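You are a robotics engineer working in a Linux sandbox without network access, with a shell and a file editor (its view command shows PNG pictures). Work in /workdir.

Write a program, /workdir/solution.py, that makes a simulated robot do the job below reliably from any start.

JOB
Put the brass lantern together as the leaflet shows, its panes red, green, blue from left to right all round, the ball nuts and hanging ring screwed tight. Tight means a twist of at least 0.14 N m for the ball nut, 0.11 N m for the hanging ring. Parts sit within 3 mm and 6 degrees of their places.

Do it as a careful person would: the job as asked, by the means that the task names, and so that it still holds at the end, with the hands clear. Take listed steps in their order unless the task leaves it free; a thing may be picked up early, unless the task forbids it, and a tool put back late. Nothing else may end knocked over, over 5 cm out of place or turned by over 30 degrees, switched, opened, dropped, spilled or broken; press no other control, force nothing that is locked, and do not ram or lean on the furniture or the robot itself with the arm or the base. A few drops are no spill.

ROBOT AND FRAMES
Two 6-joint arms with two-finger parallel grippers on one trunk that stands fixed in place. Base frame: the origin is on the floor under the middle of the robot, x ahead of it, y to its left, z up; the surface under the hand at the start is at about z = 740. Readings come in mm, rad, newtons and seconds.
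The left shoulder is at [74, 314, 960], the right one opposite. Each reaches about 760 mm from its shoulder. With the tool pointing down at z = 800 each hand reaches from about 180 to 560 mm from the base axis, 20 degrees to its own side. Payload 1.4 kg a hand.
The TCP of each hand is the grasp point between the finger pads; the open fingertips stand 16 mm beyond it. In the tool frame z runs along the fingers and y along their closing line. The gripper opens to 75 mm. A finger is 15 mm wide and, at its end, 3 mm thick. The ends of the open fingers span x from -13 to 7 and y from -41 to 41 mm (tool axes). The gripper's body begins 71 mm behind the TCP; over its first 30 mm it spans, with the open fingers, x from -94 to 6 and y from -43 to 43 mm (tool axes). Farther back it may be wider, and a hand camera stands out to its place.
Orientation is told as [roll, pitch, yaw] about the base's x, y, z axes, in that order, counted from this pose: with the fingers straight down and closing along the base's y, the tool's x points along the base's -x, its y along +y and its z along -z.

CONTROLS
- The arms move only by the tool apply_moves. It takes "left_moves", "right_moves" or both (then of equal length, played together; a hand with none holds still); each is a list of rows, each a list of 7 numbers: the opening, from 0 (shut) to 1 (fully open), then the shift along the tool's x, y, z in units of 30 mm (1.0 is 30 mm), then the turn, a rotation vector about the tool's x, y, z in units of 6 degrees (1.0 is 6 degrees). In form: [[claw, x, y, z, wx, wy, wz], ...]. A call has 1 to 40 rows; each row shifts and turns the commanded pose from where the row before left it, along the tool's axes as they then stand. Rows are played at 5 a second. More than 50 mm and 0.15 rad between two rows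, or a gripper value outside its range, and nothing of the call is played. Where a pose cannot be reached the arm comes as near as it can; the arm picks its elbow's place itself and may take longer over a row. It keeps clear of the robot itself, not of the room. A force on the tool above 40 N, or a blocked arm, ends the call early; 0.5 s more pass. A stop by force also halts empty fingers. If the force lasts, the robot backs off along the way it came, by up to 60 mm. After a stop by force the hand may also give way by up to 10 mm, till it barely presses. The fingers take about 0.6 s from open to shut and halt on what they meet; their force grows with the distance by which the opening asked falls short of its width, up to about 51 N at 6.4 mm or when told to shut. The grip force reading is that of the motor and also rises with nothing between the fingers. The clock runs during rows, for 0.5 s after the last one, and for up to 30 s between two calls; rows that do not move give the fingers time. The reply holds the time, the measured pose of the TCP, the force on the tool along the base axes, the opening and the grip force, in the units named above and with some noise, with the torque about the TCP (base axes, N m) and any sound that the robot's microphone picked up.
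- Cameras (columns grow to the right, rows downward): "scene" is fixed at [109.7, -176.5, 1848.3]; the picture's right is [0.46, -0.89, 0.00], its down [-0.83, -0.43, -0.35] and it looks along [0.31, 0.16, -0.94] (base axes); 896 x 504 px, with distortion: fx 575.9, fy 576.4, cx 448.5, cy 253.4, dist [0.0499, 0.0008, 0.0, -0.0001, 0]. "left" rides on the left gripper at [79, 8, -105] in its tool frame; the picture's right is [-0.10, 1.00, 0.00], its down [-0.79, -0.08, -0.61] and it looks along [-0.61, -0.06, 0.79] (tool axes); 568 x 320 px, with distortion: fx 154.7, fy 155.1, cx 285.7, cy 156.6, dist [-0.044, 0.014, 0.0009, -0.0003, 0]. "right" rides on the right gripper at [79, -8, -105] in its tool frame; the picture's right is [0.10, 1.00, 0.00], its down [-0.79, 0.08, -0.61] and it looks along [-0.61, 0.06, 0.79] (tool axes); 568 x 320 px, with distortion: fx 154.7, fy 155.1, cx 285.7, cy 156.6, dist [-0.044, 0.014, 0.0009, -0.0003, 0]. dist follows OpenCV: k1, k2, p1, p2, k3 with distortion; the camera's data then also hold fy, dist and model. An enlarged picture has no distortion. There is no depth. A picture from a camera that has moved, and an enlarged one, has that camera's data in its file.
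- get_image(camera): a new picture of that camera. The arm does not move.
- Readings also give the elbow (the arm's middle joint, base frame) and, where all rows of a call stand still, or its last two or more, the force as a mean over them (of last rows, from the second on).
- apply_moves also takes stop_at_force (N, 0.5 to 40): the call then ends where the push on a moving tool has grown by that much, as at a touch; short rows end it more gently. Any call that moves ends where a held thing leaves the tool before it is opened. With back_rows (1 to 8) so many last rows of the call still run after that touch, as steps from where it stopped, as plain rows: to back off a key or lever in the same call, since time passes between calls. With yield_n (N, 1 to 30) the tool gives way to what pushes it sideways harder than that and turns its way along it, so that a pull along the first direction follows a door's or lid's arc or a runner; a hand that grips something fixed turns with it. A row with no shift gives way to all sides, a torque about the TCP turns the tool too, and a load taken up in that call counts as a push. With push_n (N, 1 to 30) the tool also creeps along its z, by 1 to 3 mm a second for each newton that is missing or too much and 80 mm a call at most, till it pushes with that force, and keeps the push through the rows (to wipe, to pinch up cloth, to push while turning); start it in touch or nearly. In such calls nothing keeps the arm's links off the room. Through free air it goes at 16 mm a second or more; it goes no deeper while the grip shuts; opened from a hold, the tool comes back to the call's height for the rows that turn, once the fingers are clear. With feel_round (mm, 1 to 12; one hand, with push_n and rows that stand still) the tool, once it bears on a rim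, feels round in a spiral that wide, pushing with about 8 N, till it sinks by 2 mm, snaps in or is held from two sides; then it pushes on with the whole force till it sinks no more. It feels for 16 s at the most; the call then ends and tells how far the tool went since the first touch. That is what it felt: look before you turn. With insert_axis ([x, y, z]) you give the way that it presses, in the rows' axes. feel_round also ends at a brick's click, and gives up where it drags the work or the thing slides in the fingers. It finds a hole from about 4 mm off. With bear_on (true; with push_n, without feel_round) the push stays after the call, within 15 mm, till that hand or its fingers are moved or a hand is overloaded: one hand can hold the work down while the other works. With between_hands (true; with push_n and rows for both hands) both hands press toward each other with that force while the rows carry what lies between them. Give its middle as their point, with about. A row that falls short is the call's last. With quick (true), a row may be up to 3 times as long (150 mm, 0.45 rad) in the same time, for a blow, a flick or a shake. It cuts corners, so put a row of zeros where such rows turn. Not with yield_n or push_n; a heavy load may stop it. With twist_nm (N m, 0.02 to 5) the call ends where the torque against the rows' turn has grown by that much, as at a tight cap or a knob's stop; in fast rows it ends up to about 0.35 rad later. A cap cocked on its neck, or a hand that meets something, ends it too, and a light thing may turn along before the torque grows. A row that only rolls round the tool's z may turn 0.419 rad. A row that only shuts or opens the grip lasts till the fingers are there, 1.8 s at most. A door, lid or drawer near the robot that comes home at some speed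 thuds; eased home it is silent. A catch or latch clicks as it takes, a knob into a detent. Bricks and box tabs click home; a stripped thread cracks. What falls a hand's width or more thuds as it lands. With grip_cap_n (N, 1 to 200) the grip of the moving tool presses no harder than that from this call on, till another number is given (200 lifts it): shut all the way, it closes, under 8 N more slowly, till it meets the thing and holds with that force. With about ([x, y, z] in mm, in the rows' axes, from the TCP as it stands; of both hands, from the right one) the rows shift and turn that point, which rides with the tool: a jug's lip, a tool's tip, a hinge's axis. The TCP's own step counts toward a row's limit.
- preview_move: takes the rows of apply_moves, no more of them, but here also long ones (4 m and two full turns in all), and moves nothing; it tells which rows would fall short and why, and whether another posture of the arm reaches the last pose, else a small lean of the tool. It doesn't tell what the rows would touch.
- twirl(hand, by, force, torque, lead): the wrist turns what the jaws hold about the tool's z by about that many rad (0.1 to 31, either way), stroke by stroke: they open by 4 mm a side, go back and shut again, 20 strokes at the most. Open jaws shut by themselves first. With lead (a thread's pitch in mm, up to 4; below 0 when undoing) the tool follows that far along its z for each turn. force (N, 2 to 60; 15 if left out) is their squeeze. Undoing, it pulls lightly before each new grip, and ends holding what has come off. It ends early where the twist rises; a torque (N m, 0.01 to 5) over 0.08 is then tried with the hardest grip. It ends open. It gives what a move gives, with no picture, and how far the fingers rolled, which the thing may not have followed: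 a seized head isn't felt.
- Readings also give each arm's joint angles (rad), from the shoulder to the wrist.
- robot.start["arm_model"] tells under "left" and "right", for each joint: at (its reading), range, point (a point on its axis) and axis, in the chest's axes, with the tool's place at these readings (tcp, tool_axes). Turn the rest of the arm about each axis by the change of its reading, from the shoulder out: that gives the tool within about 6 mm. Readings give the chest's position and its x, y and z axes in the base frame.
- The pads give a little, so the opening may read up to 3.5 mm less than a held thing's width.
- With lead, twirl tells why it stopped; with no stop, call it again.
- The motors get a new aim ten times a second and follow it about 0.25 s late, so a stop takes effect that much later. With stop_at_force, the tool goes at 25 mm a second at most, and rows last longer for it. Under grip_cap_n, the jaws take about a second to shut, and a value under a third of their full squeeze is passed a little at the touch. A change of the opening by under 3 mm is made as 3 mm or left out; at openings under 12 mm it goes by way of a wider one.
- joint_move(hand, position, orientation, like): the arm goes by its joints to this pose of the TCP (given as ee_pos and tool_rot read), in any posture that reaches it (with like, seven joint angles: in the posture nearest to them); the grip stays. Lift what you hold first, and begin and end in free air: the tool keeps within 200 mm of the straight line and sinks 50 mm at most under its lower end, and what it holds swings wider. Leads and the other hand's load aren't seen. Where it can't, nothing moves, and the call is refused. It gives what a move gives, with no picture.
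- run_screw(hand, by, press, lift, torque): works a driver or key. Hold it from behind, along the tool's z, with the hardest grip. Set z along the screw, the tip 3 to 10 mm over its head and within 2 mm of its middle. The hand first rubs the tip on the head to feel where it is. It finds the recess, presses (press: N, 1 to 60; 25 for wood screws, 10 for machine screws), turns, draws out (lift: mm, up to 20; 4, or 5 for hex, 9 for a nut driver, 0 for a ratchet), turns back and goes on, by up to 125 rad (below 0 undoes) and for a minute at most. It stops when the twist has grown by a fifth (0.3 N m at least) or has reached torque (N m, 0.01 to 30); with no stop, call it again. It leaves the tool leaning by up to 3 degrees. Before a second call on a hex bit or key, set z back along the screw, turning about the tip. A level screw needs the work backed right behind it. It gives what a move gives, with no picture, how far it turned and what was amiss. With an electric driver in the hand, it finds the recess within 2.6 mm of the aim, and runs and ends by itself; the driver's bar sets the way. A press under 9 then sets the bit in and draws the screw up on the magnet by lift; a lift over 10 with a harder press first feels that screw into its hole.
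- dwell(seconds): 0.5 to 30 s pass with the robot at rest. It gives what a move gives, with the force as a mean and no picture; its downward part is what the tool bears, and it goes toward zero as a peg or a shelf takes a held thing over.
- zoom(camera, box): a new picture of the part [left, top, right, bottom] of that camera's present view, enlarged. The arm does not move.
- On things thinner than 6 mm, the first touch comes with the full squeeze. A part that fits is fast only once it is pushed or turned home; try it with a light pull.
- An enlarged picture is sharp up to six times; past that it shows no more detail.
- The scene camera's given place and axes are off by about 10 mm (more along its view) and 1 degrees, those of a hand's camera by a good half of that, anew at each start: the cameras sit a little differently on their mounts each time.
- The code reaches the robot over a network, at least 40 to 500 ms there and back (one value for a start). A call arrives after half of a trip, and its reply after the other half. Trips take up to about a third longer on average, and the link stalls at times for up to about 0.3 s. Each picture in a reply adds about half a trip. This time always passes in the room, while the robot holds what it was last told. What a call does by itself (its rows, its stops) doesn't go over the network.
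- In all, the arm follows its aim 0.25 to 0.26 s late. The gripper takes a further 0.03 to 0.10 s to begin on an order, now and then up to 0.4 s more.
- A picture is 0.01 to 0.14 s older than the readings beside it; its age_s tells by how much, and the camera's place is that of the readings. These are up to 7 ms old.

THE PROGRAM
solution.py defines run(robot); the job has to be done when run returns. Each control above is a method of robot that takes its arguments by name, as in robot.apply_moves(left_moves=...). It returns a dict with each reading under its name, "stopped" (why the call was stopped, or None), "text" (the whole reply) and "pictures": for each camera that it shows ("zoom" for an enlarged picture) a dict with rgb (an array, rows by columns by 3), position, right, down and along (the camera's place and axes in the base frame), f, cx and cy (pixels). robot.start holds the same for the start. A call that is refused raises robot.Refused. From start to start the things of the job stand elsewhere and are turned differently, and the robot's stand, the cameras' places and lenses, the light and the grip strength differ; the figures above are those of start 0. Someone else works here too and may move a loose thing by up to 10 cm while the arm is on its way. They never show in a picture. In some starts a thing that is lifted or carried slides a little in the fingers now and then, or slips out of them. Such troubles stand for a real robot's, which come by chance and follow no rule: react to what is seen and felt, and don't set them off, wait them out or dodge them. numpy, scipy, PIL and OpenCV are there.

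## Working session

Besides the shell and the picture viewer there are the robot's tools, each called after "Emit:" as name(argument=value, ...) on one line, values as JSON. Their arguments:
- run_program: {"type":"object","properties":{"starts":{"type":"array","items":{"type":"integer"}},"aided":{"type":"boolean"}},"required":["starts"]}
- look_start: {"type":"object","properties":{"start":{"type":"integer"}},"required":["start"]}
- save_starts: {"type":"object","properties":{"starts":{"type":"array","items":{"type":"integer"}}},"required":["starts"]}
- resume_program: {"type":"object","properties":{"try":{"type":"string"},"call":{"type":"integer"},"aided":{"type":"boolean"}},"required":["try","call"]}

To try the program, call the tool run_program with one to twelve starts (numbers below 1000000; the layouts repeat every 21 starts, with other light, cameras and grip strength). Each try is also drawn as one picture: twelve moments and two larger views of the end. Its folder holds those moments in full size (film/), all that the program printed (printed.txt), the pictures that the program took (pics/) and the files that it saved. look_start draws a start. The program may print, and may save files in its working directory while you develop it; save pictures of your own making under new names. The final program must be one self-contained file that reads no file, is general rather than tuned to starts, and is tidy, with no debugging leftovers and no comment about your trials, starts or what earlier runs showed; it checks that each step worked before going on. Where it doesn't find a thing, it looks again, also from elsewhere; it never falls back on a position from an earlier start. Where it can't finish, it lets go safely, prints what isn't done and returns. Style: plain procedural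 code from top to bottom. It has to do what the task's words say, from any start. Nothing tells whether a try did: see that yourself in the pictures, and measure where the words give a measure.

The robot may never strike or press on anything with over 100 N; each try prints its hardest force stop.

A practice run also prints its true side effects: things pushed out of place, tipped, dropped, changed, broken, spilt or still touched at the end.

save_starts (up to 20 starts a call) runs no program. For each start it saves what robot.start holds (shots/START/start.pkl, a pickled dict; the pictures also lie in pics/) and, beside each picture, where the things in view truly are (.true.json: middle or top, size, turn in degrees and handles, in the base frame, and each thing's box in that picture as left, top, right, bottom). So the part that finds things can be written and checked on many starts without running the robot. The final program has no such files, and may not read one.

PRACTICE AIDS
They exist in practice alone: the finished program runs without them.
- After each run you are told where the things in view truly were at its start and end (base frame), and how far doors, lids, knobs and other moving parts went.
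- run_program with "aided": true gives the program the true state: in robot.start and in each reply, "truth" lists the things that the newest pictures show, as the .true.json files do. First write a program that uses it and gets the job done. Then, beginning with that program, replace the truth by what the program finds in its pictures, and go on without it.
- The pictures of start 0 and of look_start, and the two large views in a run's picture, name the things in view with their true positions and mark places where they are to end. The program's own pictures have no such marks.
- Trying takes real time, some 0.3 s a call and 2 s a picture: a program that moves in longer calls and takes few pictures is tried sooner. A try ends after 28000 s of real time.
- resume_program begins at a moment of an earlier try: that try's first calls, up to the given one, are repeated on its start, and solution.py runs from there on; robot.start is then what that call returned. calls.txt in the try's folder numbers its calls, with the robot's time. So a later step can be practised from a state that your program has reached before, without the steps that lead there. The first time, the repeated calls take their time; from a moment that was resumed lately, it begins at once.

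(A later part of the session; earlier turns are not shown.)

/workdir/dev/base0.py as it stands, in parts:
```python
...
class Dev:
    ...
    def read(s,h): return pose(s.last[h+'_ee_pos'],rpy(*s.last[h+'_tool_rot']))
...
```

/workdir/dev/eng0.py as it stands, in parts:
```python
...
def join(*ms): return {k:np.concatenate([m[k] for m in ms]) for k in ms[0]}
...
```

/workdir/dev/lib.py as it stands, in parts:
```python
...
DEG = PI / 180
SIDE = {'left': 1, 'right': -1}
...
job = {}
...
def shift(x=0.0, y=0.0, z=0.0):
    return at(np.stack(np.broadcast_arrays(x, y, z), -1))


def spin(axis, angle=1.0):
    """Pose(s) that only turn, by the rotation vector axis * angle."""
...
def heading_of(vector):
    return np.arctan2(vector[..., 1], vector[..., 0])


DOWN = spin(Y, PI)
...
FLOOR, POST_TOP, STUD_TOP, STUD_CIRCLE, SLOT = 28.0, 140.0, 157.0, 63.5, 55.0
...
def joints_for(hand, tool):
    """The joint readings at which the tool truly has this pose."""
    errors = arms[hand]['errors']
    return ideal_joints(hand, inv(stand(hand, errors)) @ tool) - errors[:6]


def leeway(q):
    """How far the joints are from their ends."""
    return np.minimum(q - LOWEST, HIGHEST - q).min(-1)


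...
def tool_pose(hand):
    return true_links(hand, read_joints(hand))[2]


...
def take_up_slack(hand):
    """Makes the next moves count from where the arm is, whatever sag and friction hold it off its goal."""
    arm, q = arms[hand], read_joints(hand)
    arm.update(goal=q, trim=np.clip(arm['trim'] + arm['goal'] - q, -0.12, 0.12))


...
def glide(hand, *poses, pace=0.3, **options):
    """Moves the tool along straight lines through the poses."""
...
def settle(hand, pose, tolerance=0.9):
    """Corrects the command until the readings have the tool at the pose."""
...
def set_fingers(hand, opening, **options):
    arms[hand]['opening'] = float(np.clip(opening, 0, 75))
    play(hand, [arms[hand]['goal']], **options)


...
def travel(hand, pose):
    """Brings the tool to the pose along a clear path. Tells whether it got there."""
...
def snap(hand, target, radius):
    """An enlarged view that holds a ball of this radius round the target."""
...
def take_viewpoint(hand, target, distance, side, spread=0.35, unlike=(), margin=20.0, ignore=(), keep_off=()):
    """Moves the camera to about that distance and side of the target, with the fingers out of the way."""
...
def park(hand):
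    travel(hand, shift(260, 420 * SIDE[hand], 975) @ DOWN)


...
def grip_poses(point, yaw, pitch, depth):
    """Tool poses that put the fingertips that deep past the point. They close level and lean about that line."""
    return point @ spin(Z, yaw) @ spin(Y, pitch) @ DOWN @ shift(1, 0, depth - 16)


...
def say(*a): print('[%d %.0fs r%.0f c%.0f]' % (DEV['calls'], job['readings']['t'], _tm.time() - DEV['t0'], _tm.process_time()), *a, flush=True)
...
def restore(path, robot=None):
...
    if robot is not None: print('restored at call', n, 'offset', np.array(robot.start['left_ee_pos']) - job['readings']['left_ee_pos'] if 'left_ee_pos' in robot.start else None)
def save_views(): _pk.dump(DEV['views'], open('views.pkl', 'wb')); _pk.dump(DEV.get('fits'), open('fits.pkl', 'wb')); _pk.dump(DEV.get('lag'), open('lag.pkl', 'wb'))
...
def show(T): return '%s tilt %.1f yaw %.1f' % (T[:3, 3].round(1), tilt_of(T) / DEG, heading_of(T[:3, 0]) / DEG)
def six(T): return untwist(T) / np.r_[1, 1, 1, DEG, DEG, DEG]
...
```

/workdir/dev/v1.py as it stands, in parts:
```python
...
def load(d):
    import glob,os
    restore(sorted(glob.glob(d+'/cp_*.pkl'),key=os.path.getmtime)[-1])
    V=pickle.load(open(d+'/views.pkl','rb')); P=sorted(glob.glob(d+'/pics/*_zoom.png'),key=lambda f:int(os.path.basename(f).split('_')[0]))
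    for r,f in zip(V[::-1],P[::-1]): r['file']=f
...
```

```bash
cd /workdir/dev/src; cat 80_build.py 90_main.py; cd ..; cat tools.py log.py dog.py mk.sh ed.py v1.py
```

```text
# ---------------------------------------------------------------- setting the parts in

# How far over its seat a part first meets what guides it, how exactly it has to be steered there,
# and how far from its axis the guiding happens.
ENTRY = {'cup': (6, 0.6, 0), 'candle': (21, 0.9, 0), 'pane': (112, 0.45, 26), 'crown': (17, 0.6, 63),
         'dome': (8, 0.9, 40), 'nut': (9, 0.6, 0), 'ring': (9, 0.6, 0)}


def lantern():
    return joined(MODELS['frame'], *[moved(MODELS[part['kind']], part['seat']) for part in job['parts'] if 'seat' in part])


def watch(hand, target):
    """Brings this hand's camera to where it sees the target from the side, clear of where the other hand will go."""
    worker = tool_pose(other(hand))
    side = unit((shoulder(hand)[:3, 3] - target) * (1, 1, 0)) + 0.45 * Z
    swept = [drum(108, -200, -40, shift(z=-drop) @ worker) for drop in (0, 120)]
    return any(take_viewpoint(hand, target, distance, side, spread, margin=15, keep_off=swept)
               for distance, spread in ((250, 0.45), (330, 0.7)))


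def measure(hand, part, pose, target):
    """The frame and the part, fitted to what both cameras show round the target."""
    kind = part['kind']
    views = [snap(eye, target, max(SIZE[kind] + 25, 60)) for eye in (hand, other(hand))]
    frame = body(lantern(), job['frame']['pose'], at(target), 2.0, 0.5 * DEG)
    found = loose_body(kind, pose, 3.0, 3 * DEG)
    fit(views, [frame, found], (6, 4, 3, 2, 1.4, 1, 1), [0.01, 1.5])
    return frame, found


def come_down(hand, pose):
    """Reaches the pose from the same side for every joint, so that friction holds it off by the same amount."""
    q, above = joints_for(hand, np.array([pose, shift(z=6) @ pose]))
    above += (0.005, 0, 0, 0, 0.012, 0.012)
    way = paced(hand, np.linspace(arms[hand]['goal'], above, 10), 0.2)
    return play(hand, way + [above, (above + q) / 2, q, q, q])


def steer(hand, part, seat, height):
    """Brings the held part exactly over its seat at that height. Gives the frame's pose as this arm sees it, or None."""
    kind, frame = part['kind'], job['frame']['pose']
    _, tolerance, radius = ENTRY[kind]
    target = (frame @ seat @ shift(z=height + (15 if kind == 'pane' else 0)))[:3, 3]
    for attempt in range(7):
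        base, found = measure(hand, part, tool_pose(hand) @ inv(part['grip']), target)
        if not holds(hand, WIDTH[kind]) or min(base['score'], found['score']) < 0.25:
            return None
        frame, part['grip'] = base['pose'], inv(found['pose']) @ tool_pose(hand)
        wanted = frame @ seat @ shift(z=height)
        error = untwist(inv(wanted) @ found['pose'])
        miss = np.hypot(norm(error[:2]), radius * error[5]) + 12 * norm(error[3:5])
        if abs(error[2]) < 2 and miss < tolerance * (1 + attempt / 4):
            break
        take_up_slack(hand)
        come_down(hand, wanted @ part['grip'])
    return frame


def held_back(hand):
    return (tool_pose(hand) - goal_pose(hand))[2, 3]


def wiggle(hand, part):
    """Stirs the held part round its place, so that it finds its way past an edge."""
    pose, angles = goal_pose(hand) @ inv(part['grip']), np.arange(24) * 0.9
    sizes = 3.0 * np.sin(np.linspace(0.2, PI, 24))
    offsets = shift(sizes * np.cos(angles), sizes * np.sin(angles)) @ spin(Z, 0.008 * sizes * np.sin(0.6 * angles))
    play(hand, list(joints_for(hand, pose @ offsets @ part['grip'])))


def lower(hand, part, start, end):
    """Lowers the part from the start height over its seat to the end height. Tells whether it went down."""
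    take_up_slack(hand)
    top = goal_pose(hand)
    for height in (max(ENTRY[part['kind']][0] - 7, end), end):
        glide(hand, shift(z=height - start) @ top, pace=0.07 if height != end or start < 30 else 0.2)
        if held_back(hand) > 3.5:
            wiggle(hand, part)
        if held_back(hand) > 3.5:
            glide(hand, top)
            return False
    return True


def bring_over(hand, part, seat):
    """Carries the held part to just above the frame. Gives the best way round for it, or None."""
    kind, seats = part['kind'], seats_like(part['kind'], seat)
    costs = seat_costs(hand, part, seats, part['grip'][None])[0]
    seat = seats[costs.argmin()]
    over = job['frame']['pose'] @ seat @ shift(z=STAGES[kind][0])
    park(other(hand))
    if costs.min() == np.inf or not travel(hand, shift(z=10) @ over @ part['grip']):
        return None
    take_up_slack(hand)
    come_down(hand, shift(z=2) @ over @ part['grip'])
    return seat if watch(other(hand), over[:3, 3] - Z * STAGES[kind][0] / 4) else None


def set_in(hand, part, seat):
    kind = part['kind']
    seat = bring_over(hand, part, seat)
    if seat is None:
        return False
    for _ in range(4):
        for before, height in zip((STAGES[kind][0],) + STAGES[kind], STAGES[kind]):
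            if height != before:
                glide(hand, shift(z=height - before) @ goal_pose(hand), pace=0.15)
            if steer(hand, part, seat, height) is None:
                return False
        if kind in ('nut', 'ring'):
            screw(hand, part, seat, height)
            break
        if lower(hand, part, height, 1.0 if kind == 'cup' else -1.0):
            break
        glide(hand, shift(z=STAGES[kind][0] - height) @ goal_pose(hand), pace=0.15)
    else:
        return False
    let_go(hand, WIDTH[kind] + (6 if kind == 'cup' else 12), Z * (STAGES[kind][0] + (40 if kind == 'ring' else 15)))
    seated = is_seated(hand, part, seat)
    park(other(hand))
    return seated


def is_seated(hand, part, seat):
    pose = job['frame']['pose'] @ seat
    base, found = measure(hand, part, pose, (pose @ shift(z=HEIGHT[part['kind']] / 2))[:3, 3])
    measured = inv(base['pose']) @ found['pose']
    error = untwist(inv(seat) @ measured)
    part['pose'] = job['frame']['pose'] @ measured
    if found['score'] > 0.25 and norm(error[:3]) < 3 and norm(error[3:5]) < 4 * DEG:
        part['seat'] = seat @ shift(*error[:2])
    return 'seat' in part


def install(part, seat):
    hand = 'left' if part['kind'] in ('pane', 'nut', 'ring') else 'right'
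    for _ in range(7):
        park(other(hand))
        view = locate(hand, part)
        picked = pick_for(hand, part, seat, view)
        if picked is None:
            stand_up(hand, part, view)
        elif picked:
            if set_in(hand, part, seat):
                return
            if arms[hand]['part'] is not None and still_holds(hand, WIDTH[part['kind']]):
                break
    raise RuntimeError('the %s could not be set in' % part['kind'])


def screw(hand, part, seat, height):
    take_up_slack(hand)
    glide(hand, shift(z=6 - height) @ goal_pose(hand), pace=0.07)
    call('twirl', hand=hand, by=30, force=15, torque=0.22, lead=1.25)
    restart(hand)


# ---------------------------------------------------------------- the job

def parts_of(kind, colour=None):
    return [part for part in job['parts'] if part['kind'] == kind and colour in (None, part['colour'])]


def install_next(kind, seat, colour=None):
    """Sets in the loose part of that kind that is easiest to get at. Gives its seat."""
    loose = [part for part in parts_of(kind, colour) if 'seat' not in part]
    part = min(loose, key=lambda part: norm(middle_of(part) - shoulder('left')[:3, 3]))
    install(part, seat)
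    return part['seat']


def get_ready():
    find_frame()
    follow_frame('left', 7)
    park('left')
    if not sight_frame('right', 7):
        follow_frame('right', 7)
    park('right')
    find_parts([{'kind': kind, 'colour': colour} for kind, colour in PARTS])
    map_room()
    fetch_frame()


def fit_panes():
    """The three panes at the back first, then those in front; seen from outside they run red, green, blue."""
    back = 2 * np.argmax((job['frame']['pose'] @ SIDES[1::2])[:, 0, 0])
    for index, colour in enumerate(('blue', 'red', 'green') * 2):
        install_next('pane', SIDES[(back + index) % 6] @ shift(SLOT, 0, FLOOR) @ spin(Z, PI / 2), colour)


def assemble():
    cup = install_next('cup', shift(z=FLOOR))
    install_next('candle', cup @ shift(z=3))
    fit_panes()
    install_next('crown', shift(z=POST_TOP))
    for stud in STUDS:
        install_next('nut', stud @ shift(z=POST_TOP + 8))
    dome = install_next('dome', shift(z=POST_TOP))
    install_next('ring', within_reach('left', dome @ shift(z=86)))


def run(robot):
    set_up(robot)
    get_ready()
    assemble()

# ================================================================ development only
import pickle as _pk, time as _tm, os as _os2, sys as _sy
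np.set_printoptions(precision=2, suppress=True, linewidth=200)
DEV = {'calls': 0, 'views': [], 'truth': {}, 't0': _tm.time(), 'n': 0}
_call = call
def call(control, **a):
    r = _call(control, **a); DEV['calls'] += 1
    if r.get('truth'): DEV['truth'] = r['truth']
    if r.get('stopped') or 'short' in r['text']:
        print('   !', control, r.get('stopped'), [l for l in r['text'].split('\n') if 'short' in l])
    if r.get('sound'): print('   sound', r['sound'])
    for l in r['text'].split('\n'):
        if 'sound' in l or 'heard' in l: print('   ~', l)
    return r
_make_view = make_view
def make_view(hand, picture):
    v = _make_view(hand, picture); v['rgb'] = picture['rgb']; v['id'] = DEV['calls']; v['truth'] = DEV['truth']
    DEV['views'].append({'hand': hand, 'picture': {k: x for k, x in picture.items() if k != 'rgb'}, 'id': v['id'], 'truth': DEV['truth'], 'errors': {h: arms[h]['errors'].copy() for h in SIDE},
                         'readings': {k: x for k, x in job['readings'].items() if k not in ('pictures', 'text', 'arm_model', 'truth')}})
    return v
def say(*a): print('[%d %.0fs r%.0f c%.0f]' % (DEV['calls'], job['readings']['t'], _tm.time() - DEV['t0'], _tm.process_time()), *a, flush=True)
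def overlay(view, items, scale=1, gamma=.7):
    img = cv2.resize((255 * (view['rgb'][..., ::-1] / 255.) ** gamma).astype(np.uint8), None, fx=scale, fy=scale, interpolation=cv2.INTER_CUBIC)
    if not items: return img
    C = inv(view['camera']); faces = apply(C, np.concatenate([apply(T, m['faces']) for m, T in items] + [view['blinds']]))
    for m, T in items:
        p, _ = outline(m, C @ T, 4 / scale * norm((C @ T)[:3, 3]) / view['lens'][0, 0]); p = p[p[:, 2] > 20]
        u = ((project(view['lens'], p) + .5) * scale - .5).round().astype(int); k = (u >= 0).all(1) & (u < img.shape[1::-1]).all(1)
        k[k] = ~hidden(p[k], faces); img[u[k, 1], u[k, 0]] = (255, 255, 0)
    return img
def sheet(ims, c, path='/tmp/a.png'):
    h = max(i.shape[0] for i in ims); w = max(i.shape[1] for i in ims)
    ims = [np.pad(i, ((0, h - i.shape[0]), (0, w - i.shape[1]), (0, 0))) for i in ims]; ims += [ims[0] * 0] * (-len(ims) % c)
    cv2.imwrite(path, np.vstack([np.hstack(ims[i:i + c]) for i in range(0, len(ims), c)]))
def checkpoint(name):
    say('checkpoint', name)
    _pk.dump(({k: v for k, v in job.items() if k != 'robot'}, arms, DEV['calls']), open('cp_%s.pkl' % name, 'wb'))
def restore(path, robot=None):
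    DEV['dir'] = _os2.path.dirname(path); j, a, n = _pk.load(open(path, 'rb')); job.clear(); job.update(j); arms.update(a); DEV['calls'] = n; job['robot'] = robot
    if robot is not None: print('restored at call', n, 'offset', np.array(robot.start['left_ee_pos']) - job['readings']['left_ee_pos'] if 'left_ee_pos' in robot.start else None)
def save_views(): _pk.dump(DEV['views'], open('views.pkl', 'wb')); _pk.dump(DEV.get('fits'), open('fits.pkl', 'wb')); _pk.dump(DEV.get('lag'), open('lag.pkl', 'wb'))
def replay(rec, errors=None):
    job['readings'] = rec['readings']; DEV['truth'] = rec['truth']; DEV['calls'] = rec['id']
    for h in SIDE: arms[h]['errors'] = (errors or rec['errors'])[h]
    pic = dict(rec['picture'])
    if 'rgb' not in pic: pic['rgb'] = cv2.imread(rec['file'])[..., ::-1]
    v = make_view(rec['hand'], pic); DEV['views'].clear(); return v
def show(T): return '%s tilt %.1f yaw %.1f' % (T[:3, 3].round(1), tilt_of(T) / DEG, heading_of(T[:3, 0]) / DEG)
def six(T): return untwist(T) / np.r_[1, 1, 1, DEG, DEG, DEG]
NAMES = {'frame': 'lantern frame', 'pane': 'lantern pane', 'cup': 'candle cup', 'candle': 'lantern candle', 'crown': 'crown plate', 'dome': 'lantern dome', 'nut': 'ball nut', 'ring': 'hanging ring'}
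def versus(truth, parts=None):
    f = [t for t in truth if t['name'] == NAMES['frame']][0]; F = job['frame']['pose']
    dy = (np.radians(f['yaw']) - heading_of(F[:3, 0]) + PI / 3) % (2 * PI / 3) - PI / 3
    W = shift(*f['centre'][:2]) @ spin(Z, dy) @ shift(-F[0, 3], -F[1, 3]); out = ['frame yaw %.1f' % (dy / DEG)]
    for p in parts or job['parts'][1:]:
        c = apply(W @ pose_of(p), MODELS[p['kind']]['faces'].reshape(-1, 3)); c = (c.min(0) + c.max(0)) / 2
        ts = [t for t in truth if t['name'] == NAMES[p['kind']]]
        if not ts: out.append(p['kind'] + ' ?'); continue
        t = min(ts, key=lambda t: norm(t['centre'] - c))
        out.append('%s%s %s t%.0f/%s' % (p['kind'], p['colour'][0] if p['kind'] == 'pane' else '', (c - t['centre']).round().astype(int).tolist(), tilt_of(pose_of(p)) / DEG, t.get('tilt', '')))
    return '; '.join(out)

# ---- logging wrappers
DEV['fits'] = []; DEV['lag'] = []; DEV['start'] = int(_os2.getcwd().split('start')[-1].split('_')[0]) if 'start' in _os2.getcwd() else -1
def _wrap(name, after):
    f = globals()[name]
    def g(*a, **k):
        r = f(*a, **k)
        try: after(r, *a, **k)
        except Exception as e: print('log error', name, repr(e))
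        return r
    globals()[name] = g
_fit = fit
def fit(views, bodies, *a, **k):
    before = [{x: b[x] for x in ('pose', 'pivot', 'sigma')} for b in bodies]
    _fit(views, bodies, *a, **k)
    kinds = [next((n for n, m in MODELS.items() if m is b['model']), 'lantern') for b in bodies]
    DEV['fits'].append(dict(by=_sy._getframe(1).f_code.co_name, ids=[v['id'] for v in views], kinds=kinds, before=before, after=[b['pose'] for b in bodies],
        scores=[b['score'] for b in bodies], seats=[(p['kind'], p['seat']) for p in job['parts'] if 'seat' in p], args=(a, k)))
def _t(part):
    try: return versus(DEV['truth'], [part]).split('; ')[1]
    except Exception: return ''
_wrap('locate', lambda r, h, p: say('located', p['kind'], show(p['pose']), 'sc %.2f' % DEV['fits'][-1]['scores'][0]))
_wrap('grasp', lambda r, h, p, g, w, v: say('grasp', h, p['kind'], r, 'gap %.1f' % gap(h), 'sc', np.array([f['scores'][0] for f in DEV['fits'][-2:]]), 'moved', six(inv(DEV['fits'][-2]['before'][0]['pose']) @ DEV['fits'][-1]['after'][0]).round(1), 'pitch %.0f' % (180 - tilt_of(tool_pose(h)) / DEG)))
_wrap('put_down', lambda r, h, rest, w: say('put down', r, show(rest)))
_wrap('pull_frame', lambda r, s: say('pulled', s.round(), show(job['frame']['pose'])))
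_wrap('lower', lambda r, h, p, a, b: say('lower', r, 'held back %.1f' % held_back(h), 'F', job['readings'][h + '_wrist_force']))
_wrap('wiggle', lambda r, h, p: say('wiggled; held back %.1f' % held_back(h)))
_wrap('is_seated', lambda r, h, p, s: say('SEATED' if r else 'NOT SEATED', p['kind'], six(inv(s) @ inv(job['frame']['pose']) @ p['pose']).round(1), np.array(DEV['fits'][-1]['scores'])))
_wrap('come_down', lambda r, h, p: DEV['lag'].append((h, arms[h]['goal'] + arms[h]['trim'], read_joints(h))))
for _n in ('travel', 'take_viewpoint', 'lift', 'stand_up', 'set_in', 'sight_frame', 'glide'):
    _wrap(_n, lambda r, *a, _n=_n, **k: r or say('failed:', _n, a[0], 'from', _sy._getframe(2).f_code.co_name))
_steer = steer
def steer(hand, part, seat, height):
    n = len(DEV['fits']); g = part['grip']; r = _steer(hand, part, seat, height)
    say('steer', part['kind'], height, 'grip change', six(g @ inv(part['grip'])).round(1), '' if r is not None else 'FAILED')
    for f in DEV['fits'][n:]:
        print('      ', f['ids'][0], six(inv(f['after'][0] @ seat @ shift(z=height)) @ f['after'][1]).round(1), np.array(f['scores']), 'frame', six(inv(f['before'][0]['pivot']) @ f['after'][0] @ inv(f['before'][0]['pose']) @ f['before'][0]['pivot']).round(1))
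    return r
_install = install
def install(part, seat):
    DEV['n'] += 1; checkpoint('%d%s' % (DEV['n'], part['kind'])); _install(part, seat)
import threading as _th, os as _os, signal as _sg, sys as _sys, faulthandler as _fh
_LIMIT=LIMIT
def _bark(*a): raise TimeoutError('watchdog')
try:
    _sg.signal(_sg.SIGALRM,_bark);_sg.alarm(_LIMIT)
except Exception as _e: print('no alarm',_e)
_fh.dump_traceback_later(_LIMIT+40,exit=True,file=open('hang.txt','w'))
#!/bin/bash
# mk.sh LIMIT extra.py : development build
cd /workdir/dev; cat src/*.py tools.py > lib.py
[ -n "$2" ] && (echo LIMIT=$1; cat dog.py lib.py ${@:2}) > ../solution.py; python3 -m py_compile lib.py ../solution.py
def sub(f,a,b):
    f='/workdir/dev/src/'+{'1':'10_geometry','2':'20_models','3':'30_arm','4':'40_plan','5':'50_vision','6':'60_find','7':'70_grip','8':'80_build','9':'90_main'}[str(f)]+'.py'
    s=open(f).read(); assert s.count(a)==1,(f,a,s.count(a)); open(f,'w').write(s.replace(a,b))
"""v1.py RUNDIR scale cols ids... : overlays of the fits that used these views"""
from lib import *
import pickle,sys
def load(d):
    import glob,os
    restore(sorted(glob.glob(d+'/cp_*.pkl'),key=os.path.getmtime)[-1])
    V=pickle.load(open(d+'/views.pkl','rb')); P=sorted(glob.glob(d+'/pics/*_zoom.png'),key=lambda f:int(os.path.basename(f).split('_')[0]))
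    for r,f in zip(V[::-1],P[::-1]): r['file']=f
    return {r['id']:r for r in V},pickle.load(open(d+'/fits.pkl','rb'))
def models(f): return [joined(MODELS['frame'],*[moved(MODELS[k],s) for k,s in f['seats']]) if k=='lantern' else MODELS[k] for k in f['kinds']]
if __name__=='__main__':
    R,F=load('../runs/'+sys.argv[1]); ims=[]
    for i in sys.argv[4:]:
        raw=i.endswith('r'); i=int(i.rstrip('r')); v=replay(R[i]); f=[f for f in F if i in f['ids']]
        im=overlay(v,[] if raw or not f else list(zip(models(f[-1]),f[-1]['after'])),float(sys.argv[2])); cv2.putText(im,str(i),(5,20),0,.6,(0,255,255),2); ims.append(im)
    sheet(ims,int(sys.argv[3]))
```

```bash
cd /workdir; ls runs/010_start0 runs/010_start0/film; cat dev/e6.py; ls start0/pics pics | head -30; cat shots/0/pics/000_scene.true.json | python3 -c "
import json,sys
for t in json.load(sys.stdin): print(t)
"
```

```text
runs/010_start0:
calls.txt
cp_1cup.pkl
cp_ready.pkl
film
film.png
fits.pkl
hang.txt
lag.pkl
pics
printed.txt
solution.py
views.pkl

runs/010_start0/film:
00_0s.png
01_18s.png
02_48s.png
03_72s.png
04_92s.png
05_125s.png
06_157s.png
07_187s.png
08_222s.png
09_270s.png
10_336s.png
11_384s.png
_screw = screw
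def screw(hand, part, seat, height):
    _screw(hand, part, seat, height); say('twirl:', job['readings']['text'])
def run(robot):
    try:
        set_up(robot); get_ready(); checkpoint('ready')
        for h in SIDE: print(h, np.degrees(arms[h]['errors'][:6]), arms[h]['errors'][6:9], arms[h]['errors'][12:15])
        s = DEV['start']
        if s == 0:
            cup = install_next('cup', shift(z=FLOOR)); install_next('candle', cup @ shift(z=3)); install_next('crown', shift(z=POST_TOP))
        if s == 2: fit_panes()
        if s == 5:
            install_next('crown', shift(z=POST_TOP)); install_next('nut', STUDS[0] @ shift(z=POST_TOP + 8))
        if s == 3:
            part = parts_of('ring')[0]
            for part in parts_of('nut') + parts_of('ring'):
                for _ in range(3):
                    view = locate('left', part)
                    if tilt_of(part['pose']) < 0.3: break
                    stand_up('left', part, view)
    finally:
        say('end'); save_views()
pics:

start0/pics:
000_left.json
000_left.png
000_right.json
000_right.png
000_scene.json
000_scene.png
time_s
things
```

View /workdir/start0/pics/000_scene.png

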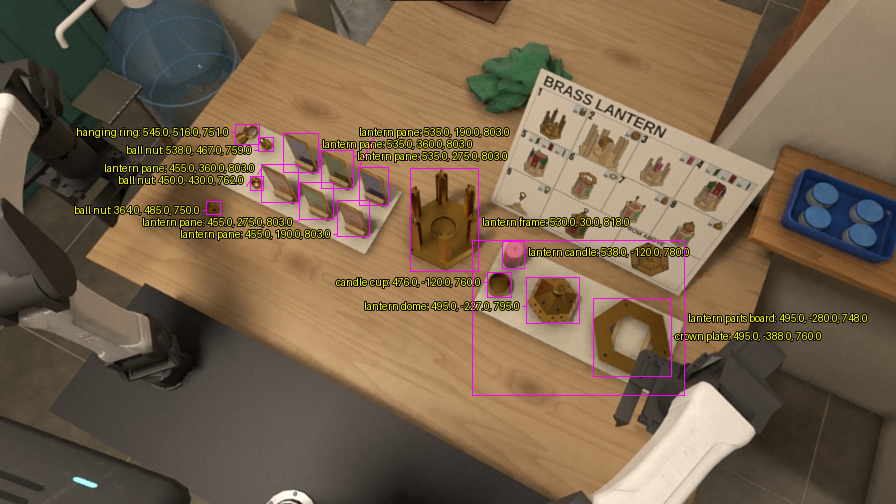

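```bash
cd /workdir; ls runs/002_start0/pics runs/002_start0 runs/003_start0/pics | head -60; cat runs/010_start0/printed.txt | tail -60; python3 -c "
import json
d=json.load(open('shots/0/pics/000_scene.true.json'))
for t in d['things']: print(t)
"
```

```text
runs/002_start0:
calls.txt
film
film.png
pics
printed.txt
solution.py

runs/002_start0/pics:
000_left.json
000_left.png
000_right.json
000_right.png
000_scene.json
000_scene.png
001_zoom.json
001_zoom.png
002_zoom.json
002_zoom.png
003_zoom.json
003_zoom.png
004_zoom.json
004_zoom.png
005_zoom.json
005_zoom.png
006_zoom.json
006_zoom.png
007_zoom.json
007_zoom.png
008_zoom.json
008_zoom.png
009_zoom.json
009_zoom.png
010_zoom.json
010_zoom.png

runs/003_start0/pics:
000_left.json
000_left.png
000_right.json
000_right.png
000_scene.json
000_scene.png
027_left.json
027_left.png
028_zoom.json
028_zoom.png
030_zoom.json
030_zoom.png
033_scene.json
033_scene.png
[75 149s r171 c23] grasp right frame True gap 24.1 sc [0.58 0.58] moved [ 0.6 -1.6  0.3  0.2 -0.1 -0.1] pitch 41
[89 180s r204 c25] failed: sight_frame right from follow_frame
[93 187s r211 c26] pulled [-249.    0.    0.] [356.1  -5.7 740. ] tilt 0.0 yaw 78.7
[102 201s r222 c27] grasp right frame True gap 24.1 sc [0.63 0.63] moved [ 2.1  0.6 -0.6  0.3  0.   0. ] pitch 52
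[108 216s r237 c28] pulled [-71.   0.   0.] [303.3 -10.6 740. ] tilt 0.0 yaw 68.6
[116 231s r249 c29] grasp left frame True gap 24.1 sc [0.68 0.68] moved [-0.4 -2.6  0.1  0.4  0.2 -0.1] pitch 17
[122 244s r263 c30] pulled [-18. 171.   0.] [316.3 155.1 740. ] tilt 0.0 yaw 46.7
[130 260s r279 c31] grasp left frame True gap 24.1 sc [0.64 0.64] moved [-3.5 -0.8 -0.3  0.2 -0.1 -0.7] pitch 40
[136 270s r290 c32] pulled [-31.   5.   0.] [292.9 166.9 740. ] tilt 0.0 yaw 63.4
[154 311s r328 c37] checkpoint ready
left [-0.37  0.46 -0.08  0.08  0.8  -1.45] [ 0.68 -0.85 -1.43] [1.55 3.11 0.4 ]
right [-0.26 -0.14  0.81 -2.45 -2.28 -0.53] [-0.68  0.85  1.31] [ 1.44  1.93 -0.87]
[154 311s r328 c37] checkpoint 1cup
[157 315s r331 c37] located cup [ 480.  -116.   749.3] tilt 0.7 yaw 3.7 sc 0.62
[166 326s r339 c37] grasp right cup True gap 44.6 sc [0.57 0.6 ] moved [-0.1  1.8  0.7 -0.5 -0.4  0. ] pitch 27
[179 344s r370 c38] steer cup 138 grip change [ 0.5  0.3 -2.   0.3  0.5 -0. ] 
       172 [-3.4  0.9 -2.6 -0.3  1.   0.1] [0.68 0.6 ] frame [ 1.7  1.1  1.6  0.2  0.1 -0. ]
       175 [ 0.2  1.9 -0.4  0.1  0.2  0.1] [0.68 0.59] frame [ 3.2  0.8  1.4  0.3  0.1 -0.1]
       178 [-0.   0.3 -0.3  0.2 -0.1  0. ] [0.68 0.6 ] frame [ 3.   0.5  1.8  0.3  0.1 -0.1]
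[200 365s r422 c39] steer cup 60 grip change [ 0.1 -0.   0.4  1.5  0.8  0. ] 
       181 [ 2.  -0.3  3.  -0.3 -1.   0. ] [0.63 0.57] frame [ 2.3  0.5  1.3  0.2  0.2 -0.2]
       184 [-1.3  0.5 -1.6  1.6  1.6 -0. ] [0.64 0.56] frame [ 2.6  0.3  1.6  0.2  0.2 -0.1]
       187 [ 1.4 -1.5  0.7  0.4 -0.6 -0.2] [0.64 0.57] frame [ 1.5  0.9  1.3  0.2  0.1 -0.1]
       190 [-1.2  0.1 -0.7 -0.4  0.6 -0.2] [0.64 0.57] frame [1.  1.  1.4 0.2 0.1 0. ]
       193 [ 0.1  1.4  1.1 -1.1 -1.9  0.3] [0.64 0.58] frame [ 2.4  0.1  1.2  0.2  0.1 -0.1]
       196 [ 0.5 -0.4 -2.3  1.1  1.4  0.1] [0.63 0.58] frame [ 2.3  0.3  1.8  0.3  0.1 -0.1]
       199 [-0.3 -0.6  1.1  0.5  0.3 -0.2] [0.64 0.56] frame [ 1.5  0.7  1.5  0.2  0.1 -0.1]
[218 384s r474 c40] steer cup 11 grip change [ 8.6 -2.2 -1.3 -2.   0.3  0. ] FAILED
       202 [18.7 -1.4 13.2  1.1 -2.8  0.5] [0.64 0.52] frame [ 1.5 -0.9  0.3  0.   0.3 -0.2]
       205 [22.2 -4.3 12.4 -1.2 -4.6  0.6] [0.63 0.54] frame [-1.4 -3.1 -1.9 -0.5  0.5 -0.2]
       208 [22.9 -4.8 12.3 -1.1 -5.   0.6] [0.64 0.56] frame [-2.9 -4.7 -3.  -0.8  0.7 -0.7]
       211 [19.1 -8.1  8.6 -3.2 -4.7  1.5] [0.46 0.44] frame [-1.2 -2.9  0.8 -0.9  0.6 -2.2]
       214 [16.9 -3.1 -0.1 -1.1 -2.6 -1.9] [0.45 0.53] frame [-0.5  0.7 -1.  -0.1  0.6 -2.3]
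       217 [ 1.4  4.6 -0.6  4.5 -2.1 -0.2] [0.24 0.38] frame [ 0.4  0.9 -1.4 -0.7  0.7 -2.3]
[218 384s r474 c40] failed: set_in right from install
[218 384s r474 c40] end
Traceback (most recent call last):
  File "solution.py", line 1650, in run
    cup = install_next('cup', shift(z=FLOOR)); install_next('candle', cup @ shift(z=3)); install_next('crown', shift(z=POST_TOP))
  File "solution.py", line 1500, in install_next
    install(part, seat)
    ~~~~~~~^^^^^^^^^^^^
  File "solution.py", line 1640, in install
    DEV['n'] += 1; checkpoint('%d%s' % (DEV['n'], part['kind'])); _install(part, seat)
                                                                  ~~~~~~~~^^^^^^^^^^^^
  File "solution.py", line 1480, in install
    raise RuntimeError('the %s could not be set in' % part['kind'])
RuntimeError: the cup could not be set in
{'name': 'lantern frame', 'centre': [530.0, 30.0, 818.0], 'size': [160.0, 139.0, 157.0], 'yaw': -90.0, 'tilt': 0, 'foot_top_z': [740.0, 897.0], 'box': [410, 168, 478, 271]}
{'name': 'lantern pane', 'centre': [455.0, 360.0, 803.0], 'size': [52.0, 5.0, 110.0], 'yaw': -90.0, 'tilt': 0, 'foot_top_z': [748.0, 858.0], 'box': [261, 164, 298, 202]}
{'name': 'lantern pane', 'centre': [455.0, 275.0, 803.0], 'size': [52.0, 5.0, 110.0], 'yaw': -90.0, 'tilt': 0, 'foot_top_z': [748.0, 858.0], 'box': [299, 182, 333, 219]}
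{'name': 'lantern pane', 'centre': [535.0, 360.0, 803.0], 'size': [52.0, 5.0, 110.0], 'yaw': -90.0, 'tilt': 0, 'foot_top_z': [748.0, 858.0], 'box': [283, 133, 318, 172]}
{'name': 'lantern pane', 'centre': [455.0, 190.0, 803.0], 'size': [52.0, 5.0, 110.0], 'yaw': -90.0, 'tilt': 0, 'foot_top_z': [748.0, 858.0], 'box': [337, 200, 369, 236]}
{'name': 'lantern pane', 'centre': [535.0, 275.0, 803.0], 'size': [52.0, 5.0, 110.0], 'yaw': -90.0, 'tilt': 0, 'foot_top_z': [748.0, 858.0], 'box': [321, 150, 353, 188]}
{'name': 'lantern pane', 'centre': [535.0, 190.0, 803.0], 'size': [52.0, 5.0, 110.0], 'yaw': -90.0, 'tilt': 0, 'foot_top_z': [748.0, 858.0], 'box': [359, 167, 388, 205]}
{'name': 'candle cup', 'centre': [476.0, -120.0, 760.0], 'size': [46.0, 44.0, 24.0], 'yaw': -22.0, 'tilt': 0, 'foot_top_z': [748.0, 772.0], 'box': [487, 272, 511, 297]}
{'name': 'lantern candle', 'centre': [538.0, -120.0, 780.0], 'size': [36.0, 36.0, 64.0], 'yaw': -90.0, 'tilt': 0, 'foot_top_z': [748.0, 812.0], 'box': [502, 241, 524, 268]}
{'name': 'crown plate', 'centre': [495.0, -388.0, 760.0], 'size': [154.0, 133.0, 8.0], 'yaw': -90.0, 'tilt': 0, 'foot_top_z': [756.0, 764.0], 'box': [593, 298, 671, 376]}
{'name': 'lantern dome', 'centre': [495.0, -227.0, 795.0], 'size': [100.0, 87.0, 95.0], 'yaw': -60.0, 'tilt': 0, 'foot_top_z': [748.0, 843.0], 'box': [526, 277, 579, 323]}
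{'name': 'ball nut', 'centre': [450.0, 430.0, 762.0], 'size': [22.0, 22.0, 29.0], 'yaw': -90.0, 'tilt': 0, 'foot_top_z': [748.0, 777.0], 'box': [250, 176, 263, 190]}
{'name': 'ball nut', 'centre': [364.0, 485.0, 750.0], 'size': [22.0, 22.0, 29.0], 'yaw': -14.0, 'tilt': 110, 'foot_top_z': [731.0, 769.0], 'box': [206, 201, 220, 214]}
{'name': 'ball nut', 'centre': [538.0, 467.0, 759.0], 'size': [22.0, 22.0, 29.0], 'yaw': 164.0, 'tilt': 88, 'foot_top_z': [744.0, 774.0], 'box': [258, 137, 273, 151]}
{'name': 'hanging ring', 'centre': [545.0, 516.0, 751.0], 'size': [39.0, 22.0, 52.0], 'yaw': 66.0, 'tilt': 90, 'foot_top_z': [740.0, 762.0], 'box': [235, 124, 259, 144]}
{'name': 'lantern parts board', 'centre': [495.0, -280.0, 748.0], 'size': [380.0, 160.0, 16.0], 'yaw': -90.0, 'tilt': 0, 'foot_top_z': [740.0, 756.0], 'box': [472, 240, 684, 395]}
```

```bash
cd /workdir; rm -f /tmp/a.png; python3 - <<'E'
import cv2,numpy as np
ims=[cv2.imread('runs/002_start0/pics/%03d_zoom.png'%i) for i in range(1,11)]
print([i.shape for i in ims])
ims=[cv2.resize(i,(640,int(640*i.shape[0]/i.shape[1]))) for i in ims[:6]]
h=max(i.shape[0] for i in ims)
ims=[np.pad(i,((0,h-i.shape[0]),(0,0),(0,0))) for i in ims]
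cv2.imwrite('/tmp/a.png',np.vstack([np.hstack(ims[i:i+2]) for i in (0,2,4)]))
E
```

```text
[(506, 896, 3), (506, 896, 3), (506, 896, 3), (506, 896, 3), (506, 896, 3), (506, 896, 3), (506, 896, 3), (506, 896, 3), (506, 896, 3), (506, 896, 3)]
```

View /tmp/a.png

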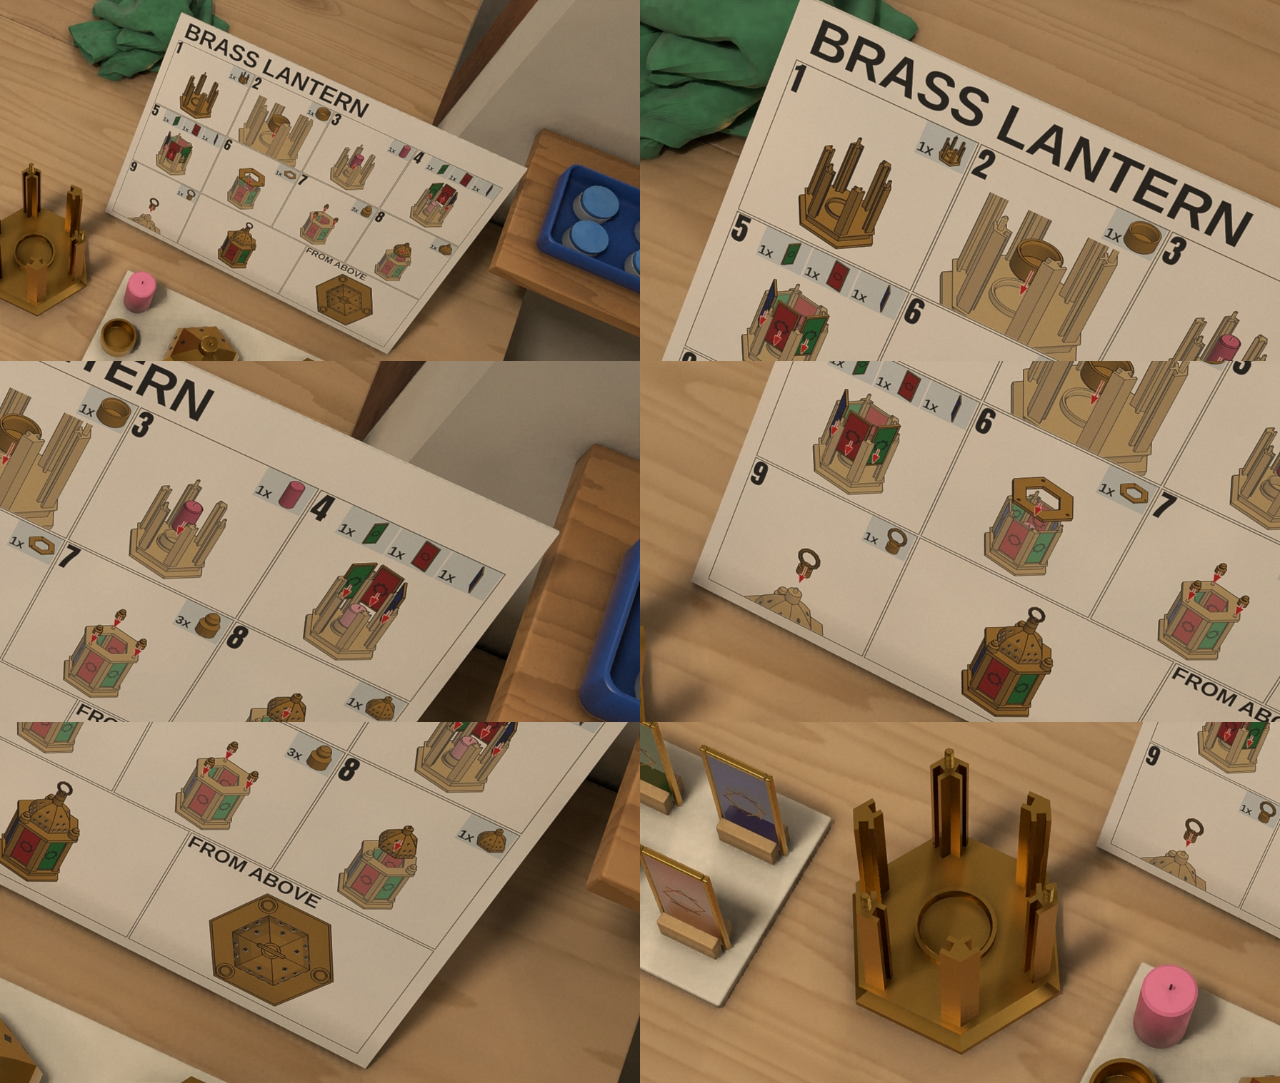

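View /workdir/runs/010_start0/film/11_384s.png

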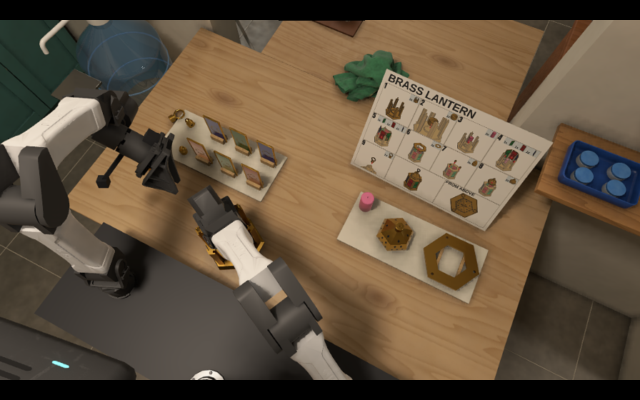

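```bash
cd /workdir/dev; bash mk.sh; rm -f /tmp/a.png; python3 v1.py 010_start0 1.2 2 200r 199r 203r 202r 209r 208r; cat e7.py
```

```text
def run(robot):
    set_up(robot); job['room'] = []; hand = 'left'; rnd = np.random.default_rng(1)
    base = shift(320, 200, 980) @ spin(Z, -0.5) @ DOWN
    travel(hand, base); q0 = joints_for(hand, base)
    up = (joints_for(hand, shift(z=1) @ base) - q0)
    band = np.array([.25, .35, .45, .45, .3, .3]) * DEG
    def S0(q):
        a = q + 6 * up + (0.005, 0, 0, 0, 0.012, 0.012); return [a, a, (a + q) / 2, q, q, q]
    def S1(q):
        d = np.array([.8, -1.2, -2.0, 2.0, 1, 1]) * DEG; return [q + d * s for s in (.5, 1, 1, .75, .52, .35, .22, .12, .05, 0, 0, 0)]
    def S2(q):
        return [q + band * s * np.array([1, 1, -1, 1, 1, 1]) for s in (2, 2, -1.8, -1.8, 1.5, 1.5, -1.2, -1.2, .9, .9, -.6, -.6, .3, .3, 0, 0)]
    def S3(q): return [q, q, q]
    def S4(q):
        return [q + band * s * np.array([1, 1, -1, 1, 1, 1]) for s in (2.5, -2.5, 2.2, -2, 1.7, -1.4, 1.1, -.8, .5, -.3, 0, 0)]
    for name, S in (('S0', S0), ('S1', S1), ('S2', S2), ('S3', S3), ('S4', S4)):
        L, P, F = [], [], []
        for k in range(14):
            q = q0 + rnd.normal(size=6) * 0.3 * DEG
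            play(hand, S(q)); L.append(read_joints(hand) - q); P.append(six(inv(links(hand, q)[2]) @ read_pose(hand))); F.append(job['readings']['left_wrist_force'])
        L = np.degrees(L[1:]); print(name, 'lag', L.mean(0), 'sd', L.std(0), 'tcp sd', np.std(P[1:], 0), 'F sd', np.std(F, 0))
    q = arms[hand]['goal']; r0 = read_joints(hand)
    print('ramp')
    for k in list(range(0, 10)) + list(range(10, -10, -1)):
        play(hand, [q + k * 0.15 * DEG * np.array([1, 1, -1, 1, 1, 1])]); print(k, np.degrees(read_joints(hand) - r0), job['readings']['left_wrist_force'], job['readings']['left_moment'])
    call('dwell', seconds=3); print(np.degrees(read_joints(hand) - r0))
```

View /tmp/a.png

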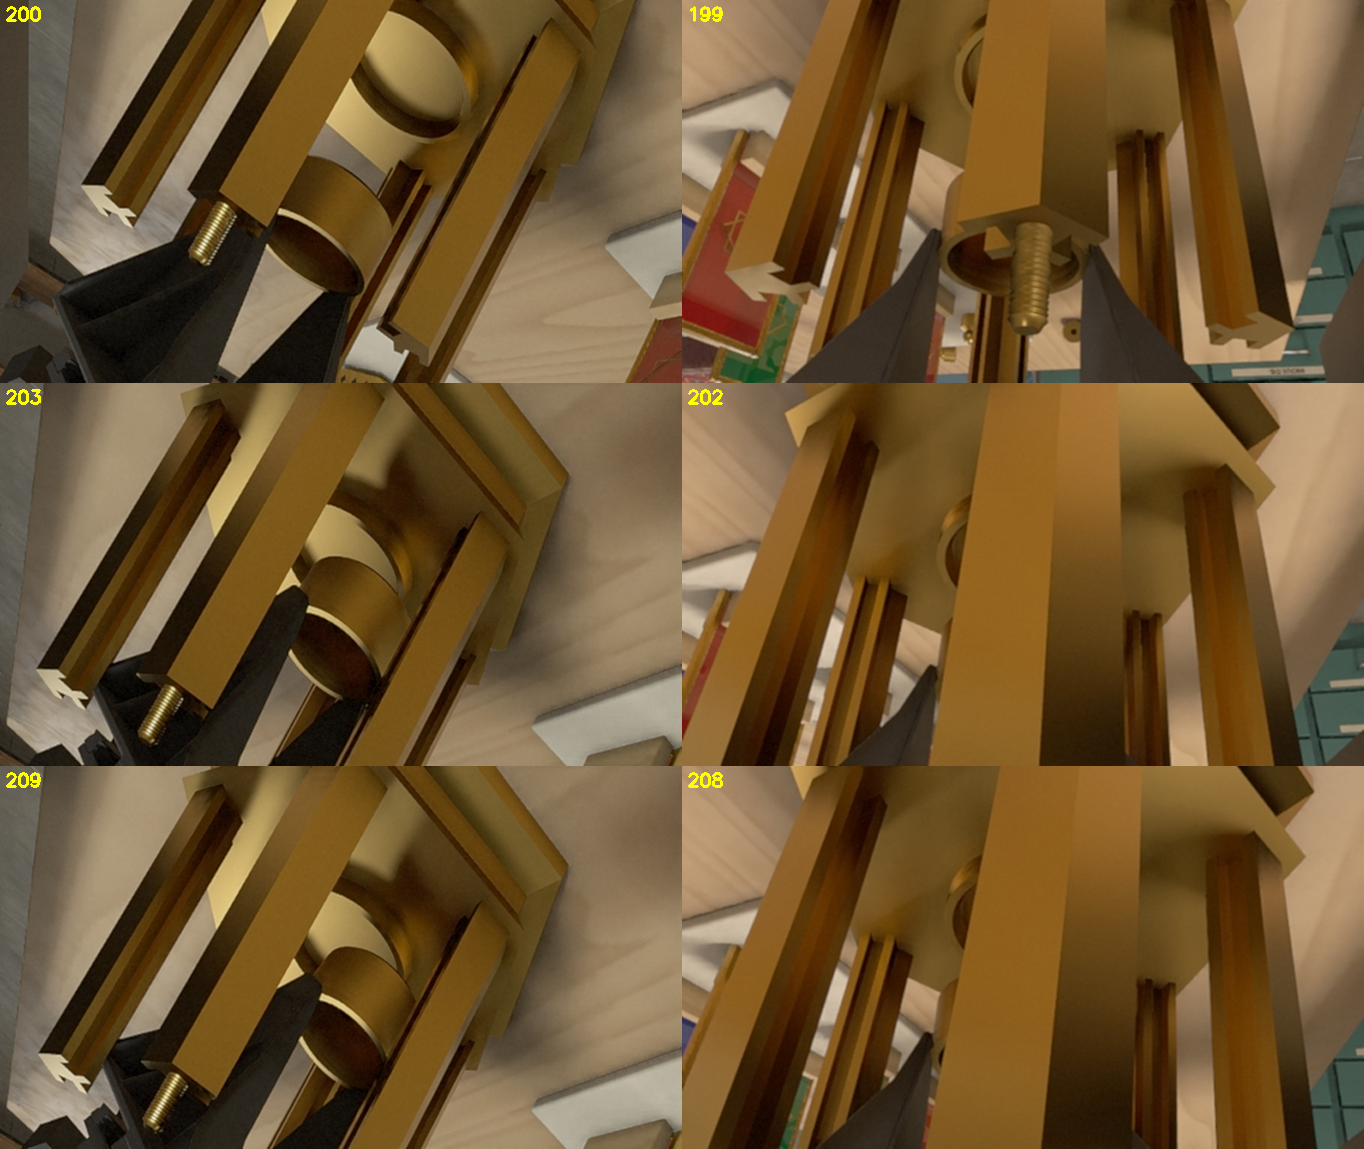

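```bash
cd /workdir/dev; cat > e8.py <<'E'
def run(robot):
    try:
        restore('/workdir/runs/010_start0/cp_ready.pkl', robot)
        park('left'); set_fingers('right', 45)
        ims = []
        for k, yaw in enumerate((0, 1.57, -1.4)):
            T = shift(300, -130, 880) @ spin(Z, yaw) @ DOWN
            print(travel('right', T))
            mid = (T @ shift(0, 0, -80))[:3, 3]
            for side in ((0, 1, 0.05), (0.7, 0.8, 0.3))[:1 + (k == 0)]:
                if take_viewpoint('left', mid, 260, side, 0.15, margin=10):
                    v = snap('left', mid, 125); v['T'] = tool_pose('right'); ims.append(v)
            park('left')
        _pk.dump([{k: v[k] for k in ('rgb', 'camera', 'lens', 'T')} for v in ims], open('grip.pkl', 'wb'))
        park('right'); hand = 'right'
        F = job['frame']['pose']
        for yaw in np.arange(12) * 30:
            for pitch in (-0.2, -0.35, -0.5):
                g = F @ shift(z=FLOOR) @ grip_poses(shift(z=20), yaw * DEG, pitch, 4)
                if leeway(joints_for(hand, shift(z=np.array([0, 130])) @ g)).min() < 0.03: continue
                if not 60 <= yaw <= 150: print('reachable', yaw, pitch); continue
                if not travel(hand, shift(z=125) @ g): continue
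                glide(hand, shift(z=60) @ g); settle(hand, shift(z=60) @ g); take_up_slack(hand); out = []
                for h in range(54, -7, -6):
                    glide(hand, shift(z=h) @ g, pace=0.2)
                    d = six(inv(F) @ tool_pose(hand) @ inv(shift(z=h) @ g) @ F @ shift(*(inv(F) @ shift(z=h) @ g)[:3, 3]))
                    e = (inv(F) @ tool_pose(hand))[:3, 3] - (inv(F) @ shift(z=h) @ g)[:3, 3]
                    out.append('%d:%s' % (h, e.round(1).tolist()))
                    if norm(e) > 5: break
                say(yaw, pitch, 'x heading %.0f' % (heading_of((inv(F) @ g)[:3, 0]) / DEG), ' '.join(out[-4:]), job['readings']['right_wrist_force'])
                glide(hand, shift(z=130) @ g)
    finally:
        say('end'); save_views()
E
python3 - <<'E'
from lib import *
restore('/workdir/runs/010_start0/cp_ready.pkl')
F=job['frame']['pose']; print(show(F))
for hand in SIDE:
  for pitch in (-.2,-.35,-.5):
    print(hand,pitch,[int(y) for y in np.arange(12)*30 if leeway(joints_for(hand, shift(z=np.array([0,130]))@F@shift(z=FLOOR)@grip_poses(shift(z=20),y*DEG,pitch,4))).min()>.03])
E
```

```text
[293.9 169.1 740. ] tilt 0.0 yaw 123.8
left -0.2 [120, 150, 180, 210, 240, 270, 300]
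left -0.35 [120, 150, 180, 210, 240, 270, 300]
left -0.5 [120, 150, 180, 210, 240, 270, 300]
right -0.2 []
right -0.35 [300]
right -0.5 [240, 270, 300, 330]
```

```bash
cd /workdir/dev; python3 - <<'E'
s=open('e8.py').read()
s=s.replace("park('right'); hand = 'right'","park('right'); hand = 'left'; set_fingers(hand, 45)").replace("for yaw in np.arange(12) * 30:","for yaw in (180, 210, 240, 270, 195):").replace("                if not 60 <= yaw <= 150: print('reachable', yaw, pitch); continue\n","").replace("job['readings']['right_wrist_force']","job['readings']['left_wrist_force']")
s='\n'.join(l for l in s.split('\n') if 'd = six' not in l)
open('e8.py','w').write(s)
E
bash mk.sh 900 log.py e8.py
```

```text
(no output)
```

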